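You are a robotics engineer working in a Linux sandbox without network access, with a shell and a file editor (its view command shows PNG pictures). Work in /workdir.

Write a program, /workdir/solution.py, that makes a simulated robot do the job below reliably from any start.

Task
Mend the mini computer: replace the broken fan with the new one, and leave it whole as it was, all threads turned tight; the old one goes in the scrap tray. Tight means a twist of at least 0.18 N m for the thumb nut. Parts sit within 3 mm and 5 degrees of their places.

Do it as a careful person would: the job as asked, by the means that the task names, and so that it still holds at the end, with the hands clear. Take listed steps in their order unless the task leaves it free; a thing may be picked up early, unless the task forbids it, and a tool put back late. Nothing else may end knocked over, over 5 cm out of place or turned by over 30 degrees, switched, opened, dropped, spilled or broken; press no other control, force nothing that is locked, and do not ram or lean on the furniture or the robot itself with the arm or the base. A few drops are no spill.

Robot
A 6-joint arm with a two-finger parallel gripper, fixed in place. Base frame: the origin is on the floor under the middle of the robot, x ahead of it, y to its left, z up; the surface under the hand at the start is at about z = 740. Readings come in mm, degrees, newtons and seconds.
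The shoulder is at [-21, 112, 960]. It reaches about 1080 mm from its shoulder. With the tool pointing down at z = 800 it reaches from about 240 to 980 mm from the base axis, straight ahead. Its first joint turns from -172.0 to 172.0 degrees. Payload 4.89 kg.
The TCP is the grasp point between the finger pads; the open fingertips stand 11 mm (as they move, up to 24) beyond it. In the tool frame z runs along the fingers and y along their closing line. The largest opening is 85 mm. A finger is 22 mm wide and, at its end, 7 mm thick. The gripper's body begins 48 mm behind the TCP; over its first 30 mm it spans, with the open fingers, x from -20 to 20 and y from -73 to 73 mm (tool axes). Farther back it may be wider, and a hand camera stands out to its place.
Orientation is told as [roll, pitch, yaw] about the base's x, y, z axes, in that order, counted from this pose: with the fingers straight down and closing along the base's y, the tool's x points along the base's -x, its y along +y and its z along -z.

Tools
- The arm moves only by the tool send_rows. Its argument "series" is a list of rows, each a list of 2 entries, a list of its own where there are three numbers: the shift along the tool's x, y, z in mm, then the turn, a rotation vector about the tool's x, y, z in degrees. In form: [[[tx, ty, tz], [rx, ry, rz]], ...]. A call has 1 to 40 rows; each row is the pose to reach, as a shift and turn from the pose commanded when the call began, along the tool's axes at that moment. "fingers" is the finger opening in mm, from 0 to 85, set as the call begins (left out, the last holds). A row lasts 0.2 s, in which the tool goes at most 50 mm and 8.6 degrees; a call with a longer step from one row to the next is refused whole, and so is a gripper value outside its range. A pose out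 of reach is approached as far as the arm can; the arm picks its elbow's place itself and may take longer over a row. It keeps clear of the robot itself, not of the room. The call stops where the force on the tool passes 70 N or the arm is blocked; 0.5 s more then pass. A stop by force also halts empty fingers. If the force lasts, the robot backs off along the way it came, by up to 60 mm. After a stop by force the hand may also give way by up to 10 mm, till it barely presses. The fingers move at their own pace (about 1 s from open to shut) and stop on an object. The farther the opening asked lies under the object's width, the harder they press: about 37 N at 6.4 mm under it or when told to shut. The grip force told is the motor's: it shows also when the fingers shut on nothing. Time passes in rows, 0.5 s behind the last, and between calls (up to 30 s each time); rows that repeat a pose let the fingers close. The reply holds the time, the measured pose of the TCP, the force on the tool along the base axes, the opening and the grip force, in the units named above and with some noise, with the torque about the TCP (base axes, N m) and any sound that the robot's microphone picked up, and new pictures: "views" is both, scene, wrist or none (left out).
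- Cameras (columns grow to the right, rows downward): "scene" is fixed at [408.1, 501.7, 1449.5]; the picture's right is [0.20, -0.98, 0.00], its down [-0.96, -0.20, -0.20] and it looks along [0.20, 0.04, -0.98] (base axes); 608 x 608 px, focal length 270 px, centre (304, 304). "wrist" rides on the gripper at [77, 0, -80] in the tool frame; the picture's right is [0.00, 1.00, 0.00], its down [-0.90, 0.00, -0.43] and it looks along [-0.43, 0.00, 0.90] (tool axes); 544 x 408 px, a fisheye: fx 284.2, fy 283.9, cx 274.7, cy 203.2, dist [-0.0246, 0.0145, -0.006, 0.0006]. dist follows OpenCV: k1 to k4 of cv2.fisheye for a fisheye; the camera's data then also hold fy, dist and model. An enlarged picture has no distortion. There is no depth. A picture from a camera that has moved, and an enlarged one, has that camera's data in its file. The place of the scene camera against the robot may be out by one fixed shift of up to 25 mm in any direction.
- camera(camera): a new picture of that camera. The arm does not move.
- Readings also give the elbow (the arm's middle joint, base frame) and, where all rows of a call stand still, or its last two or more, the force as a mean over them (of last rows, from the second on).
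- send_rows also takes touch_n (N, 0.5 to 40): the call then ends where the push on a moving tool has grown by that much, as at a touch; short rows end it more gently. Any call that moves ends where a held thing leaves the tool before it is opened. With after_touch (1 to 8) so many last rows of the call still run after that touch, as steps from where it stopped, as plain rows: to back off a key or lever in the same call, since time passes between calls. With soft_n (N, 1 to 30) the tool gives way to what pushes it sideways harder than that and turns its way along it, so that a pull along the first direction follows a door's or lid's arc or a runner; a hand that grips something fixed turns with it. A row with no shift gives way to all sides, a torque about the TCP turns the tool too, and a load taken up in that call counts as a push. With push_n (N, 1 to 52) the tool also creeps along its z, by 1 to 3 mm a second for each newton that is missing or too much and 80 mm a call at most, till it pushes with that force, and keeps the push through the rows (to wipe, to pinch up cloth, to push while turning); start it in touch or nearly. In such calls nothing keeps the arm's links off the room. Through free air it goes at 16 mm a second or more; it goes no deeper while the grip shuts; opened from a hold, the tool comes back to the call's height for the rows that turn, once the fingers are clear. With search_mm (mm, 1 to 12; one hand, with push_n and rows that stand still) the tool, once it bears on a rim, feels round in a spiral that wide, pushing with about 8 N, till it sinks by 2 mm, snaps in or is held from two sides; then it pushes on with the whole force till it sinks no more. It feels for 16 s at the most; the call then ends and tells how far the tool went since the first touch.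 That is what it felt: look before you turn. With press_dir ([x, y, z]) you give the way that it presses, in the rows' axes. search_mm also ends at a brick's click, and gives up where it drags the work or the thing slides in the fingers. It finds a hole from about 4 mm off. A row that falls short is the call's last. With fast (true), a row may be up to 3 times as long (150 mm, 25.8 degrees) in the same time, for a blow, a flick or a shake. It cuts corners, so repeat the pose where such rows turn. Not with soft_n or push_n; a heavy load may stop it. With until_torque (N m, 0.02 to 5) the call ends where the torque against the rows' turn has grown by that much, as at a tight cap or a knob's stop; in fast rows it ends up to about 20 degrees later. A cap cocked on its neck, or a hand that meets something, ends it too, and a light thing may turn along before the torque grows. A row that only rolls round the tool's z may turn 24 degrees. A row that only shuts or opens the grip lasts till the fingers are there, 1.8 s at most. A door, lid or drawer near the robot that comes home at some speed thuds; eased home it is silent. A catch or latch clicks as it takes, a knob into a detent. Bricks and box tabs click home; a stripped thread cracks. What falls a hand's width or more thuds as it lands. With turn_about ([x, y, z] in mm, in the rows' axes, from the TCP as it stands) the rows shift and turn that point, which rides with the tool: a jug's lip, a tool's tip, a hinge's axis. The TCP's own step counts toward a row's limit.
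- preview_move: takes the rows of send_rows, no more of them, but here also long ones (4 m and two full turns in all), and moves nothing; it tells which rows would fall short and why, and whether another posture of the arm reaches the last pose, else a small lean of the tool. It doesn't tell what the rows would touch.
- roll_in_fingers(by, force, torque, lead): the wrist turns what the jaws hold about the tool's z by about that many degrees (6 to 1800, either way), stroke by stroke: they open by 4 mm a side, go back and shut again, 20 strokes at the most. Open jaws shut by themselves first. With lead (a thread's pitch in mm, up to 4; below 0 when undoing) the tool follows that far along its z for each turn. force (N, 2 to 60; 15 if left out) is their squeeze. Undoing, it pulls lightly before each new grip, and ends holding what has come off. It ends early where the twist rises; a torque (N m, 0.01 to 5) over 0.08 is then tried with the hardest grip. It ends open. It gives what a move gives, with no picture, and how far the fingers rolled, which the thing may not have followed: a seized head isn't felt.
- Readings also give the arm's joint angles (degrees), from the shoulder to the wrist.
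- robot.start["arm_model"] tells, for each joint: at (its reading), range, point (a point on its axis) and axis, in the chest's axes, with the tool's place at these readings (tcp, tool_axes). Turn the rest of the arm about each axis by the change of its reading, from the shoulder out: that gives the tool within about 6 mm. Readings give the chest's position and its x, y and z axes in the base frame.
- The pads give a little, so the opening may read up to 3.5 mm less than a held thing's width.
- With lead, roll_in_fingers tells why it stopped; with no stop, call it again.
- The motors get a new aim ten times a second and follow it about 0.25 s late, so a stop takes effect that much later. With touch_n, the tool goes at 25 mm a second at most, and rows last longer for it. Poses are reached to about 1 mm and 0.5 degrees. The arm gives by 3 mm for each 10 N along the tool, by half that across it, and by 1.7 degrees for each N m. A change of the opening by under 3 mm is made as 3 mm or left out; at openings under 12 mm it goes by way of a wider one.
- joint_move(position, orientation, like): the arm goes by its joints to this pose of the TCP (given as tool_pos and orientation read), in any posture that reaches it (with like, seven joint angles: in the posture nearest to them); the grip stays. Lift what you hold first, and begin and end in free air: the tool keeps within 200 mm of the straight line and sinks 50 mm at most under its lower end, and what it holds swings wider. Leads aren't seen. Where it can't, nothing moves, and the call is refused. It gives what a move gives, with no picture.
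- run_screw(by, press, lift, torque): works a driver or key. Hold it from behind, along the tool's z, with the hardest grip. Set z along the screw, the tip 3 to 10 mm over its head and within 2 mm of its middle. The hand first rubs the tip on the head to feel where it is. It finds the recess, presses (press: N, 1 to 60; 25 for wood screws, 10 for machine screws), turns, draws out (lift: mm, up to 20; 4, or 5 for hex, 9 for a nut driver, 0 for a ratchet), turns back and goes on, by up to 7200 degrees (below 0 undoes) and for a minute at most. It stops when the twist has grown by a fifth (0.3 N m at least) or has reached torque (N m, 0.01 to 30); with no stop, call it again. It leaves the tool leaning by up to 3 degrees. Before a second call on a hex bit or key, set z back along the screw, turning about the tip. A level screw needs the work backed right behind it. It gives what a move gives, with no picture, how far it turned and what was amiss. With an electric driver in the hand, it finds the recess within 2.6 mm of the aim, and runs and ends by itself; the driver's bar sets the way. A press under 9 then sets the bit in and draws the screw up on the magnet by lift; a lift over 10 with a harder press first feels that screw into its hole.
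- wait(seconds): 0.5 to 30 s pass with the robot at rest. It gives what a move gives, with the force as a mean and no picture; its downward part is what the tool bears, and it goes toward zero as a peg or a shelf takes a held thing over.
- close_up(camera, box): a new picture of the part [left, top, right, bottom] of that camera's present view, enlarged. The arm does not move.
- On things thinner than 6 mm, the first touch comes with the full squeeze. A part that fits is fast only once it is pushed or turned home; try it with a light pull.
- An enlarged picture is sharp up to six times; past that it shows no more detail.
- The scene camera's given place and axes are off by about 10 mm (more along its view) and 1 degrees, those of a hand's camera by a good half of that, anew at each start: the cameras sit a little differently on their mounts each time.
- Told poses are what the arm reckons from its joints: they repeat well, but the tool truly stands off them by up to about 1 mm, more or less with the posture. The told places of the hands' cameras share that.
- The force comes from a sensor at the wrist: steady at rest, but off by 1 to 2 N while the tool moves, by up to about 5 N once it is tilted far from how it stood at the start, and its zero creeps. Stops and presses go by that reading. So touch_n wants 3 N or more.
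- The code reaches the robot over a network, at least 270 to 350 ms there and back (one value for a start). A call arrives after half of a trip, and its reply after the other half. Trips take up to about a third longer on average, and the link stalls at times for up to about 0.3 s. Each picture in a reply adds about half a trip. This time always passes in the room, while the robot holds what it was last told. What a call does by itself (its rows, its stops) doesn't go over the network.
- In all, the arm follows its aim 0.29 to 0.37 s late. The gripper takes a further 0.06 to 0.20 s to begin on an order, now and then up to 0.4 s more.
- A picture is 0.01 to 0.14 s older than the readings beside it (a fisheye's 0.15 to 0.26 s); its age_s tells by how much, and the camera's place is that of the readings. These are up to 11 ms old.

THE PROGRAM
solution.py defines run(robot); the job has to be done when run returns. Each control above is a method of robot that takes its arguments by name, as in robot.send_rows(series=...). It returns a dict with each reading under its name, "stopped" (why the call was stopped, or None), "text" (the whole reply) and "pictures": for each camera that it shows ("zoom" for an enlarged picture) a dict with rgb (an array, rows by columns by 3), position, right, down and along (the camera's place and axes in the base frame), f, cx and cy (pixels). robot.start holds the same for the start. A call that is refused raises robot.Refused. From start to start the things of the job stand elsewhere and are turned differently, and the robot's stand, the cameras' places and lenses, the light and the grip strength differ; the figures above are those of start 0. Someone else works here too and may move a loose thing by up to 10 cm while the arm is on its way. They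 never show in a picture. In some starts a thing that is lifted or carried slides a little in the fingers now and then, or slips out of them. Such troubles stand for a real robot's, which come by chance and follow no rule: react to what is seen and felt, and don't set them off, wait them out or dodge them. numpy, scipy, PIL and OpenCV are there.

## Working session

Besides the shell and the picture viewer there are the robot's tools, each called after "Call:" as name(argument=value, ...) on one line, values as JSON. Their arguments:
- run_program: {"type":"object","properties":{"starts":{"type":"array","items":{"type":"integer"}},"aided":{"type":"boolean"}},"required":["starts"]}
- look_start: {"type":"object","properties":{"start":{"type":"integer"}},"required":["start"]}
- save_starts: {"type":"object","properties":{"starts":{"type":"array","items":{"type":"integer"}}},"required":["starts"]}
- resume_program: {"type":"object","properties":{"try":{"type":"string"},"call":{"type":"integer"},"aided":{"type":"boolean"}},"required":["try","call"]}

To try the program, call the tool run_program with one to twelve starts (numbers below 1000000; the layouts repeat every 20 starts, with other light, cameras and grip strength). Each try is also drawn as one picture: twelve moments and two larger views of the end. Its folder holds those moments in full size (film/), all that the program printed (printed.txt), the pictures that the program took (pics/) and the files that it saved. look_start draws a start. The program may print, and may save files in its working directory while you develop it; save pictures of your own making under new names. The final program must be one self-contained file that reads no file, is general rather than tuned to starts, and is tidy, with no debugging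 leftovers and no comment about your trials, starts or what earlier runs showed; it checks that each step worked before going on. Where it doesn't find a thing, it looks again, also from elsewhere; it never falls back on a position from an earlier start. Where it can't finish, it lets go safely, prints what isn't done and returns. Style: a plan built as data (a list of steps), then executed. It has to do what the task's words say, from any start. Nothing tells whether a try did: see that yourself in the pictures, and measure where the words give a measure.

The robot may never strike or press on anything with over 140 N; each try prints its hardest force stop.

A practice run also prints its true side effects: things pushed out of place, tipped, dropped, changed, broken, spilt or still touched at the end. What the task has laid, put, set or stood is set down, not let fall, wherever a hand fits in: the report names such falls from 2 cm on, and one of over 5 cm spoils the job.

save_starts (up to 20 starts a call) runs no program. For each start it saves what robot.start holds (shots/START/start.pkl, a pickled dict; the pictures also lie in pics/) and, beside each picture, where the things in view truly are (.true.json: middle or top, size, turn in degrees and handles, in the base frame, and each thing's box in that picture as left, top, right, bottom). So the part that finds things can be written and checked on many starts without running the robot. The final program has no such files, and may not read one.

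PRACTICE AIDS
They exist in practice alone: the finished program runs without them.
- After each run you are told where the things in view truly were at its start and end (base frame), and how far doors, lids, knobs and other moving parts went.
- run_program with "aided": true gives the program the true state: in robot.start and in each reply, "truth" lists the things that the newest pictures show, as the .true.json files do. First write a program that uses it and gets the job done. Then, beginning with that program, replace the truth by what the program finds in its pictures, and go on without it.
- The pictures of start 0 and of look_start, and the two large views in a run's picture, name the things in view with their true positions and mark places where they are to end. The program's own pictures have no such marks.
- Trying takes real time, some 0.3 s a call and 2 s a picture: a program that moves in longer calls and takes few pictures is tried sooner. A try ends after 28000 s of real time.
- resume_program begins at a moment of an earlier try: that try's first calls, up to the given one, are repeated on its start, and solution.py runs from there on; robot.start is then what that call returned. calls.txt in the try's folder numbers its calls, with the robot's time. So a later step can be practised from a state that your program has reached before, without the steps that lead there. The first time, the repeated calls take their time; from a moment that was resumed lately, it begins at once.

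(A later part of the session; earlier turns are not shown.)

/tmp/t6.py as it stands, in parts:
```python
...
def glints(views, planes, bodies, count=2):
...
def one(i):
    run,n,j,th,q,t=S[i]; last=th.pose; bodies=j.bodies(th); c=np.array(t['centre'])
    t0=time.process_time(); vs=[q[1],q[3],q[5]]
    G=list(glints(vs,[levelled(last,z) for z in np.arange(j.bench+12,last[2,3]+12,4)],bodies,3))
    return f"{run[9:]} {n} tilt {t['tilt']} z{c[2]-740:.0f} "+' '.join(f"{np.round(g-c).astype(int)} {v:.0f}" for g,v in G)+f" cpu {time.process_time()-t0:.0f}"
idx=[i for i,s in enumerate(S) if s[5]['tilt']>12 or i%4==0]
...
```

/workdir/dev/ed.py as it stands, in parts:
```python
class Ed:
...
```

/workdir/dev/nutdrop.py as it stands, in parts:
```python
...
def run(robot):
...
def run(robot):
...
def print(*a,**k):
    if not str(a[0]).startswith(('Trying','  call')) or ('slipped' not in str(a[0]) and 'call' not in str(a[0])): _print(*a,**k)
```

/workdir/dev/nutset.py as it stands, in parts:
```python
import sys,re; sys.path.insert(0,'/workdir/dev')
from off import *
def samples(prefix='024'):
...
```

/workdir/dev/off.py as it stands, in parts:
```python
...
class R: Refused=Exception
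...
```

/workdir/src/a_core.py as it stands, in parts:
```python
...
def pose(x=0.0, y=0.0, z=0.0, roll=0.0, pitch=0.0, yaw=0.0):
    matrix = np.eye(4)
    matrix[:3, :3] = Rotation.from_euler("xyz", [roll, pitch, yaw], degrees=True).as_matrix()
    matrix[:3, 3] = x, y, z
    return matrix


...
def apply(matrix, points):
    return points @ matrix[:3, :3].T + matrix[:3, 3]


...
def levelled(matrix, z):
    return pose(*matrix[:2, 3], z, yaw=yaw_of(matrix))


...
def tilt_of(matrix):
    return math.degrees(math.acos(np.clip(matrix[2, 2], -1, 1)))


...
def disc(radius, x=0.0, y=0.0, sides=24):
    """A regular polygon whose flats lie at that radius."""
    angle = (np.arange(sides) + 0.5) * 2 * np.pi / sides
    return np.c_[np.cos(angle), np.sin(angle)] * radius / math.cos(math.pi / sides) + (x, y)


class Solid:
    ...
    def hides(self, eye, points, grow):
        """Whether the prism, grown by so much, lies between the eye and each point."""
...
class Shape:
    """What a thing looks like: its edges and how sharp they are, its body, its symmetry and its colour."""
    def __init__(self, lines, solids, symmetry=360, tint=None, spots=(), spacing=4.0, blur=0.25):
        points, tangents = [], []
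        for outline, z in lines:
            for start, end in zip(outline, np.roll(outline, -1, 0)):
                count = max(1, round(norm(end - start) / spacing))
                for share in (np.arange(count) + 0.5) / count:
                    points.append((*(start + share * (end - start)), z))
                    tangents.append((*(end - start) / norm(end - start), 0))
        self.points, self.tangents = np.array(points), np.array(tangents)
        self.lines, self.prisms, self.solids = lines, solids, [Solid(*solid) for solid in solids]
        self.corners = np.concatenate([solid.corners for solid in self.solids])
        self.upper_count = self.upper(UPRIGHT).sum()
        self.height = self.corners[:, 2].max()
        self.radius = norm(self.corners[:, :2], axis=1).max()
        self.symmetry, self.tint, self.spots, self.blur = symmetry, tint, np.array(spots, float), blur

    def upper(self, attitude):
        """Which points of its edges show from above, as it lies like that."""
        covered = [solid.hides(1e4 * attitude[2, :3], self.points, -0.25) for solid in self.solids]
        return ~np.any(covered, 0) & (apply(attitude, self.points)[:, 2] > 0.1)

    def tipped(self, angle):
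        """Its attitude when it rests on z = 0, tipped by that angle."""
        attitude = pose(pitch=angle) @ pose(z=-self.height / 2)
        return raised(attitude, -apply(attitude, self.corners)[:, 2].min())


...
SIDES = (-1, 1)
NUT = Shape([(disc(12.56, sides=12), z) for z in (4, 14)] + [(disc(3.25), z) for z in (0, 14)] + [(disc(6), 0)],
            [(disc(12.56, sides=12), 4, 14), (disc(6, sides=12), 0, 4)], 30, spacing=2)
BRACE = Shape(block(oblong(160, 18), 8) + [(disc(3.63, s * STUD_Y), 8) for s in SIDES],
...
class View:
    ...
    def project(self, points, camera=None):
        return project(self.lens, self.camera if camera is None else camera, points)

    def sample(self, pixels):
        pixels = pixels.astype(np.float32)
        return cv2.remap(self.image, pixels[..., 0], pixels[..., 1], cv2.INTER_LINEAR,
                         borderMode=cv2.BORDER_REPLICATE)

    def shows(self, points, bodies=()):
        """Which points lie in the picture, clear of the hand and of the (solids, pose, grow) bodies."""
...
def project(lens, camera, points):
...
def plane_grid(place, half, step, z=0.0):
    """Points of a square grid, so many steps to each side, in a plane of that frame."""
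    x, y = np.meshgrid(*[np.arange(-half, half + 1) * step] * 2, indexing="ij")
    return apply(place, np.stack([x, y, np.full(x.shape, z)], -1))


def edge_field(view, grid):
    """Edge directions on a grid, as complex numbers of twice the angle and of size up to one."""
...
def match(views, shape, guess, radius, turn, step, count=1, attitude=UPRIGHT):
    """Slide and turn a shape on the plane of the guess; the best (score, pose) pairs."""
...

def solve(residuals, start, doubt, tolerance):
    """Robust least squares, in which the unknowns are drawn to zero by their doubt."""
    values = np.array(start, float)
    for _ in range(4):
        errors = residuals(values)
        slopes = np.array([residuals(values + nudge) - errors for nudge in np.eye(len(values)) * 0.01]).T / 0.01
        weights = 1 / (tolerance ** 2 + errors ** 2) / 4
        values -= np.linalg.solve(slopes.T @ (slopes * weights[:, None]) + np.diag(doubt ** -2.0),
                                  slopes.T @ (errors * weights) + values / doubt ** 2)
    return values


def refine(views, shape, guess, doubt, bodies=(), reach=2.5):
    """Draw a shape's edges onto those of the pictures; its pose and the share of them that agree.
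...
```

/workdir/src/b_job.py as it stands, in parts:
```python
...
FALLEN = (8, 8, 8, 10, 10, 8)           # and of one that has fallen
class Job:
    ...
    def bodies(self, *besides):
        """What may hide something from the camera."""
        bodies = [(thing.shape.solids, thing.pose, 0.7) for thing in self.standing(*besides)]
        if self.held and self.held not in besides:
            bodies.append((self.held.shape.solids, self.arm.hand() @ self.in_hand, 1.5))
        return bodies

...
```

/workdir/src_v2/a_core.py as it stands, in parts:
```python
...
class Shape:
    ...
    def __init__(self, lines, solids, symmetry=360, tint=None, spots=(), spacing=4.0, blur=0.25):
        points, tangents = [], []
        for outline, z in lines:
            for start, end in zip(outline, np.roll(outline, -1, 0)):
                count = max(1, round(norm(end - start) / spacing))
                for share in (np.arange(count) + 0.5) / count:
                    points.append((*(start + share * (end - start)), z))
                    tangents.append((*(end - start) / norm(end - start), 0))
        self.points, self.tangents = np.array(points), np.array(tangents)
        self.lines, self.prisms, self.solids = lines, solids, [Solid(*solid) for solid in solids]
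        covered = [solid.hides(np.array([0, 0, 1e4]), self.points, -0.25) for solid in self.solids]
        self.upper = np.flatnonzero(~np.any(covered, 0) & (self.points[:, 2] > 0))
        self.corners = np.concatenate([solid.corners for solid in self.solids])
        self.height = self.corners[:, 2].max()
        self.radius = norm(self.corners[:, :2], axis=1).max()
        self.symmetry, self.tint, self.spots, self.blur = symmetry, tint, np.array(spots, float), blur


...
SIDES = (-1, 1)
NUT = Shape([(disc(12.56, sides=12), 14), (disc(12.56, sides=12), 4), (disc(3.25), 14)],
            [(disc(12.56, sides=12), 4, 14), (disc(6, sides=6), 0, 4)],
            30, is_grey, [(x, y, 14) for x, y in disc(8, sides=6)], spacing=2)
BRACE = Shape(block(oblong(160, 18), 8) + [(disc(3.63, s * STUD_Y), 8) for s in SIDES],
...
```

```bash
cd /workdir && python3 - <<'EOF'
s=open('/tmp/t6.py').read()
i=s.index('    return f"{run')
s=s[:i]+'''    M=[]
    for g,_ in G:
        for a in range(0,181,30):
            M+=sorted((match(vs,NUT,pose(*g[:2],z),9,180 if a%180 else 15,1.2,attitude=NUT.tipped(a))[0] for z in g[2]-np.arange(4,29,3)),key=lambda p:-p[0])[:K]
    t1=time.process_time(); R=[]
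    for k,(s,p) in enumerate(M):
        for r in (4,2): p,ag=refine(vs,NUT,p,FALLEN,bodies,r)
        R.append((round(ag,2),k,round(math.dist(apply(p,np.array([0,0,7])),c),1),round(tilt_of(p))))
    good=[r for r in R if r[2]<3 and abs(r[3]-t['tilt'])<10 and r[0]>.5]; bad=[r for r in R if r not in good]
    return f"{run[9:]} {n} tilt {t['tilt']} z{c[2]-740:.0f} good {max(good,default=None)} n{len(good)} first {good[0][1] if good else None} bad {max(bad,default=None)} cpu {t1-t0:.0f}+{time.process_time()-t1:.0f}".replace('np.float64','')
K=2
idx=[i for i,s in enumerate(S) if s[5]['tilt']>12 or i%4==0]
for o in Pool(2).imap(one,idx): print(o,flush=True)
'''
open('/tmp/t7.py','w').write(s)
EOF
export OMP_NUM_THREADS=1 OPENBLAS_NUM_THREADS=1; python3 /tmp/t7.py
```

```text
0 68 tilt 90 z12 good None n0 first None bad ((0.5), 30, 92.5, 46) cpu 2+3
0 411 tilt 90 z18 good None n0 first None bad ((0.37), 6, 9.8, 98) cpu 3+3
1 110 tilt 146 z19 good ((0.65), 41, 1.9, 146) n4 first 38 bad ((0.65), 29, 4.7, 34) cpu 3+3
10 67 tilt 0 z17 good ((0.8), 3, 0.8, 1) n8 first 0 bad ((0.61), 36, 63.8, 111) cpu 2+3
10 137 tilt 180 z17 good ((0.54), 13, 0.5, 179) n3 first 10 bad ((0.48), 34, 59.5, 102) cpu 3+3
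10 188 tilt 34 z15 good ((0.82), 29, 1.1, 34) n2 first 29 bad ((0.43), 8, 61.9, 125) cpu 3+3
11 66 tilt 90 z18 good ((0.75), 6, 1.0, 90) n1 first 6 bad ((0.44), 4, 14.5, 54) cpu 3+3
11 123 tilt 0 z7 good ((0.86), 2, 1.1, 1) n4 first 0 bad ((0.47), 12, 4.2, 179) cpu 2+3
2 138 tilt 0 z69 good ((0.81), 17, 0.8, 0) n4 first 14 bad ((0.65), 35, 58.0, 97) cpu 3+3
2 187 tilt 43 z17 good ((0.84), 2, 0.9, 43) n1 first 2 bad ((0.62), 34, 73.2, 99) cpu 3+2
2 334 tilt 41 z50 good ((0.86), 5, 1.1, 40) n4 first 2 bad ((0.51), 31, 55.1, 37) cpu 3+2
3 204 tilt 0 z69 good ((0.91), 30, 0.7, 0) n4 first 28 bad ((0.55), 41, 4.6, 180) cpu 3+3
3 275 tilt 90 z12 good ((0.83), 6, 0.3, 90) n1 first 6 bad ((0.56), 16, 77.8, 47) cpu 2+3
5 139 tilt 180 z17 good ((0.62), 12, 0.3, 179) n4 first 10 bad ((0.54), 0, 3.9, 1) cpu 3+3
5 288 tilt 180 z17 good ((0.71), 13, 0.4, 179) n4 first 10 bad ((0.63), 1, 3.6, 1) cpu 3+3
6 64 tilt 0 z69 good ((0.71), 31, 0.5, 0) n4 first 28 bad ((0.45), 26, 51.4, 174) cpu 3+3
7 209 tilt 43 z21 good ((0.83), 2, 0.4, 42) n1 first 2 bad ((0.48), 37, 59.0, 120) cpu 3+2
7 406 tilt 0 z17 good ((0.93), 0, 0.8, 1) n4 first 0 bad ((0.48), 12, 4.7, 179) cpu 3+3
8 63 tilt 90 z12 good ((0.76), 6, 0.5, 90) n1 first 6 bad ((0.38), 33, 77.5, 60) cpu 3+3
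8 213 tilt 51 z11 good ((0.92), 19, 0.9, 50) n4 first 16 bad ((0.5), 25, 4.8, 130) cpu 2+4
9 165 tilt 180 z7 good ((0.75), 13, 0.4, 180) n4 first 10 bad ((0.7), 1, 4.2, 1) cpu 3+3
9 217 tilt 50 z11 good None n0 first None bad ((0.44), 16, 8.9, 36) cpu 2+3
```

```bash
cd /workdir && export OMP_NUM_THREADS=1 OPENBLAS_NUM_THREADS=1; sed 's/vs=\[q\[1\],q\[3\],q\[5\]\]/vs=q[1::2]/' /tmp/t7.py > /tmp/t8.py;  python3 /tmp/t8.py | cut -c1-110; echo;  sed 's/vs=\[q\[1\],q\[3\],q\[5\]\]/vs=[q[1],q[5],q[7]]/' /tmp/t7.py > /tmp/t8.py;  python3 /tmp/t8.py | cut -c1-110
```

```text
0 68 tilt 90 z12 good None n0 first None bad ((0.4), 19, 88.3, 63) cpu 3+4
0 411 tilt 90 z18 good ((0.69), 6, 0.2, 92) n1 first 6 bad ((0.49), 38, 77.1, 142) cpu 4+4
1 110 tilt 146 z19 good ((0.64), 40, 1.8, 146) n3 first 38 bad ((0.66), 30, 4.5, 34) cpu 4+3
10 67 tilt 0 z17 good ((0.78), 2, 0.8, 1) n9 first 0 bad ((0.42), 12, 4.6, 179) cpu 3+4
10 137 tilt 180 z17 good None n0 first None bad ((0.49), 13, 0.5, 180) cpu 4+4
10 188 tilt 34 z15 good ((0.77), 16, 1.1, 34) n2 first 14 bad ((0.42), 9, 60.3, 126) cpu 4+4
11 66 tilt 90 z18 good None n0 first None bad ((0.39), 41, 53.5, 163) cpu 4+4
11 123 tilt 0 z7 good ((0.89), 3, 1.0, 0) n4 first 0 bad ((0.49), 13, 4.1, 180) cpu 3+5
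2 138 tilt 0 z69 good ((0.84), 3, 0.9, 0) n4 first 0 bad ((0.49), 13, 4.6, 180) cpu 4+4
2 187 tilt 43 z17 good ((0.85), 5, 0.8, 43) n3 first 2 bad ((0.29), 8, 20.7, 139) cpu 4+3
2 334 tilt 41 z50 good ((0.84), 5, 1.0, 41) n4 first 2 bad ((0.52), 9, 4.6, 140) cpu 4+3
3 204 tilt 0 z69 good ((0.91), 17, 0.7, 0) n4 first 14 bad ((0.53), 27, 4.5, 180) cpu 4+4
3 275 tilt 90 z12 good None n0 first None bad ((0.4), 8, 20.2, 108) cpu 3+3
5 139 tilt 180 z17 good ((0.59), 13, 0.5, 179) n3 first 10 bad ((0.52), 1, 3.8, 1) cpu 4+4
5 288 tilt 180 z17 good ((0.64), 13, 0.4, 179) n4 first 10 bad ((0.58), 0, 3.7, 1) cpu 4+4
6 64 tilt 0 z69 good ((0.79), 31, 0.5, 0) n4 first 28 bad ((0.47), 40, 4.5, 180) cpu 4+4
7 209 tilt 43 z21 good ((0.83), 4, 0.3, 42) n2 first 2 bad ((0.37), 36, 59.8, 119) cpu 3+3
7 406 tilt 0 z17 good ((0.8), 2, 0.7, 0) n4 first 0 bad ((0.42), 15, 63.3, 8) cpu 4+4
8 63 tilt 90 z12 good ((0.78), 7, 0.3, 90) n2 first 6 bad ((0.38), 33, 77.1, 59) cpu 3+3
8 213 tilt 51 z11 good ((0.82), 19, 0.8, 50) n3 first 16 bad ((0.47), 22, 4.6, 130) cpu 3+4
9 165 tilt 180 z7 good ((0.7), 11, 0.6, 180) n5 first 10 bad ((0.66), 1, 4.4, 1) cpu 3+4
9 217 tilt 50 z11 good None n0 first None bad ((0.36), 20, 8.5, 91) cpu 3+3

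0 68 tilt 90 z12 good None n0 first None bad ((0.36), 8, 6.1, 125) cpu 3+2
0 411 tilt 90 z18 good ((0.74), 6, 0.4, 91) n1 first 6 bad ((0.51), 38, 76.1, 154) cpu 3+3
1 110 tilt 146 z19 good ((0.72), 38, 1.8, 146) n3 first 38 bad ((0.69), 30, 4.7, 34) cpu 3+3
10 67 tilt 0 z17 good ((0.94), 2, 0.9, 0) n6 first 0 bad ((0.48), 13, 4.8, 179) cpu 2+2
10 137 tilt 180 z17 good ((0.51), 12, 0.5, 180) n1 first 12 bad ((0.5), 13, 0.5, 180) cpu 3+3
10 188 tilt 34 z15 good ((0.84), 0, 1.0, 34) n3 first 0 bad ((0.51), 23, 60.7, 130) cpu 3+3
11 66 tilt 90 z18 good None n0 first None bad ((0.46), 5, 19.6, 54) cpu 3+3
11 123 tilt 0 z7 good ((0.95), 3, 1.1, 0) n4 first 0 bad ((0.52), 13, 4.1, 180) cpu 2+3
2 138 tilt 0 z69 good ((1.0), 3, 0.9, 0) n4 first 0 bad ((0.57), 13, 4.7, 180) cpu 3+3
2 187 tilt 43 z17 good ((0.77), 4, 1.0, 43) n2 first 2 bad ((0.5), 6, 18.2, 86) cpu 3+2
2 334 tilt 41 z50 good ((0.88), 4, 1.0, 40) n5 first 0 bad ((0.57), 10, 4.5, 140) cpu 3+2
3 204 tilt 0 z69 good ((0.89), 17, 0.6, 0) n4 first 14 bad ((0.5), 27, 4.5, 179) cpu 3+3
3 275 tilt 90 z12 good ((0.83), 6, 0.5, 90) n1 first 6 bad ((0.47), 17, 72.9, 47) cpu 3+2
5 139 tilt 180 z17 good ((0.6), 13, 0.4, 179) n3 first 10 bad ((0.56), 0, 3.8, 1) cpu 3+3
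5 288 tilt 180 z17 good ((0.65), 13, 0.4, 179) n3 first 10 bad ((0.57), 1, 3.7, 1) cpu 3+3
6 64 tilt 0 z69 good ((0.79), 17, 0.6, 1) n4 first 14 bad ((0.49), 27, 4.6, 179) cpu 3+3
7 209 tilt 43 z21 good ((0.9), 3, 0.3, 42) n2 first 2 bad ((0.39), 4, 14.0, 64) cpu 3+3
7 406 tilt 0 z17 good ((0.82), 2, 0.6, 1) n4 first 0 bad ((0.54), 23, 65.5, 132) cpu 3+3
8 63 tilt 90 z12 good ((0.83), 6, 0.3, 90) n1 first 6 bad ((0.32), 5, 8.1, 67) cpu 3+3
8 213 tilt 51 z11 good ((0.86), 19, 0.7, 50) n3 first 16 bad ((0.43), 30, 1.4, 47) cpu 2+3
9 165 tilt 180 z7 good ((0.75), 13, 0.7, 180) n3 first 10 bad ((0.67), 0, 4.5, 1) cpu 3+3
9 217 tilt 50 z11 good None n0 first None bad ((0.38), 18, 11.3, 45) cpu 2+3
```

```bash
cd /workdir && cp src/a_core.py /tmp/a_core_multi.py && cp src_v2/a_core.py src/a_core.py && cp src_v2/b_job.py src/b_job.py && cat > /tmp/e10.py <<'EOF'
import sys,re; sys.path.insert(0,'/workdir/dev')
from ed import Ed
e=Ed('a_core.py')
e('''NUT = Shape([(disc(12.56, sides=12), 14), (disc(12.56, sides=12), 4), (disc(3.25), 14)],
            [(disc(12.56, sides=12), 4, 14), (disc(6, sides=6), 0, 4)],
            30, is_grey, [(x, y, 14) for x, y in disc(8, sides=6)], spacing=2)''','''NUT = Shape([(disc(12.56, sides=12), z) for z in (4, 14)] + [(disc(3.25), z) for z in (0, 14)] + [(disc(6), 0)],
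            [(disc(12.56, sides=12), 4, 14), (disc(6, sides=12), 0, 4)], 30, spacing=2)''')
e('''def solve(residuals''','''def glints(views, planes, bodies):
    """The three points of the planes at which something small shines most brightly."""
    grids = np.array([plane_grid(plane, 35, 2.0) for plane in planes])
    shine = np.zeros(grids.shape[:3])
    for view, (level, grid) in itertools.product(views, enumerate(grids)):
        white = view.sample(view.project(grid)).min(2)
        seen = view.shows(grid.reshape(-1, 3), bodies).reshape(white.shape)
        shine[level] += seen * (cv2.GaussianBlur(white, (0, 0), 2.2) - cv2.GaussianBlur(white, (0, 0), 7))
    for _ in range(3):
        point = grids.reshape(-1, 3)[shine.argmax()]
        shine[norm(grids - point, axis=3) < 25] = -np.inf
        yield point


def match_tumbled(views, shape, glint):
    """For each way in which a small round thing may lie, the pose just under a point that suits it best."""
    shifts, half = np.mgrid[-9:10:1.5, -9:10:1.5, -18:1:2].reshape(3, -1).T, 60
    fields = [edge_field(view, plane_grid(pose(*glint), half, 1.0)) for view in views]
    for tip in range(0, 181, 30):
        for yaw in np.arange(0, 360, 15 / max(math.sin(math.radians(tip)), 0.08)):
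            lying, score = pose(pitch=tip, yaw=yaw) @ pose(z=-shape.height / 2), 0
            for view, field in zip(views, fields):
                eye = view.camera[:3, 3] - glint
                shadow = np.r_[np.eye(2), [-eye[:2] / eye[2]]]      # along the line of sight onto the plane
                seen = shape.seen_from(apply(inv(lying), eye))
                cells = np.round((shifts[:, None] + apply(lying, shape.points[seen])) @ shadow).astype(int) + half
                along = shape.tangents[seen] @ lying[:3, :3].T @ shadow @ (1, -1j)
                score -= (field[cells[..., 0], cells[..., 1]] @ along ** 2).real
            yield pose(*glint + shifts[score.argmax()]) @ lying


def solve(residuals''')
e('''        covered = [solid.hides(np.array([0, 0, 1e4]), self.points, -0.25) for solid in self.solids]
        self.upper = np.flatnonzero(~np.any(covered, 0) & (self.points[:, 2] > 0))
''','''        self.upper = np.flatnonzero(self.seen_from(np.array([0, 0, 1e4])) & (self.points[:, 2] > 0))
''')
e('''        self.symmetry, self.tint, self.spots, self.blur = symmetry, tint, np.array(spots, float), blur
''','''        self.symmetry, self.tint, self.spots, self.blur = symmetry, tint, np.array(spots, float), blur

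    def seen_from(self, eye):
        """Which points of its edges it does not hide itself."""
        return ~np.any([solid.hides(eye, self.points, -0.25) for solid in self.solids], 0)
''')
EOF
python3 /tmp/e10.py; cat > /tmp/t9.py <<'EOF'
import sys; sys.path.insert(0,'/workdir/dev')
from nutset import *
from multiprocessing import Pool
cv2.setNumThreads(1)
S=list(samples()); IV=eval(sys.argv[1])
def one(i):
    run,n,j,th,q,t=S[i]; last=th.pose; bodies=j.bodies(th); c=np.array(t['centre'])
    t0=time.process_time(); vs=[q[k] for k in IV]; R=[]
    for k,g in enumerate(glints(vs,[levelled(last,z) for z in np.arange(j.bench+12,last[2,3]+12,4)],bodies)):
        for p in match_tumbled(vs,NUT,g):
            for r in (4,2): p,ag=refine(vs,NUT,p,FALLEN,bodies,r)
            R.append((round(ag,2),k,round(math.dist(apply(p,np.array([0,0,7])),c),1),round(tilt_of(p))))
        if max(R)[0]>0.72: break
    good=[r for r in R if r[2]<3 and abs(r[3]-t['tilt'])<10 and r[0]>.45]; bad=[r for r in R if r not in good]
    return f"{run[9:]} {n} tilt {t['tilt']} z{c[2]-740:.0f} good {max(good,default=None)} n{len(good)} bad {max(bad,default=None)} cpu {time.process_time()-t0:.0f}".replace('np.float64','')
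idx=[i for i,s in enumerate(S) if s[5]['tilt']>12 or i%4==0]
for o in Pool(2).imap(one,idx): print(o,flush=True)
EOF
export OMP_NUM_THREADS=1 OPENBLAS_NUM_THREADS=1; python3 /tmp/t9.py 1,5,7
```

```text
0 68 tilt 90 z12 good ((0.82), 0, 0.8, 90) n4 bad ((0.54), 0, 3.4, 90) cpu 9
0 411 tilt 90 z18 good ((0.73), 0, 0.4, 91) n2 bad ((0.35), 0, 7.2, 64) cpu 9
1 110 tilt 146 z19 good None n0 bad ((0.52), 0, 8.3, 42) cpu 16
10 67 tilt 0 z17 good ((0.95), 0, 0.9, 0) n11 bad ((0.48), 0, 4.9, 179) cpu 9
10 137 tilt 180 z17 good ((0.51), 0, 0.5, 180) n12 bad ((0.48), 0, 3.7, 1) cpu 19
10 188 tilt 34 z15 good ((0.83), 2, 1.0, 34) n9 bad ((0.47), 2, 4.8, 146) cpu 19
11 66 tilt 90 z18 good ((0.81), 0, 1.1, 89) n3 bad ((0.5), 0, 5.1, 90) cpu 9
11 123 tilt 0 z7 good ((0.95), 0, 1.1, 0) n12 bad ((0.51), 0, 4.1, 180) cpu 9
2 138 tilt 0 z69 good ((1.0), 1, 0.9, 0) n13 bad ((0.56), 1, 4.7, 180) cpu 16
2 187 tilt 43 z17 good ((0.78), 0, 1.0, 43) n6 bad ((0.48), 0, 4.7, 137) cpu 10
2 334 tilt 41 z50 good ((0.88), 1, 1.0, 41) n8 bad ((0.44), 0, 53.9, 87) cpu 17
3 204 tilt 0 z69 good ((0.89), 2, 0.6, 0) n11 bad ((0.51), 2, 4.5, 179) cpu 23
3 275 tilt 90 z12 good ((0.83), 0, 0.5, 90) n3 bad ((0.55), 0, 4.3, 90) cpu 9
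5 139 tilt 180 z17 good ((0.6), 0, 0.4, 179) n10 bad ((0.54), 0, 3.8, 1) cpu 21
5 288 tilt 180 z17 good ((0.67), 0, 0.4, 179) n9 bad ((0.62), 1, 51.4, 71) cpu 21
6 64 tilt 0 z69 good ((0.8), 2, 0.6, 1) n13 bad ((0.49), 2, 4.6, 179) cpu 23
7 209 tilt 43 z21 good ((0.89), 0, 0.3, 42) n2 bad ((0.41), 0, 9.7, 67) cpu 9
7 406 tilt 0 z17 good ((0.82), 0, 0.6, 1) n13 bad ((0.43), 0, 4.5, 179) cpu 10
8 63 tilt 90 z12 good ((0.82), 0, 0.3, 90) n3 bad ((0.5), 0, 3.9, 90) cpu 9
8 213 tilt 51 z11 good None n0 bad ((0.78), 0, 23.3, 91) cpu 8
9 165 tilt 180 z7 good ((0.75), 0, 0.7, 180) n11 bad ((0.67), 0, 4.5, 1) cpu 9
9 217 tilt 50 z11 good ((0.83), 2, 0.5, 50) n5 bad ((0.48), 2, 3.7, 130) cpu 23
```

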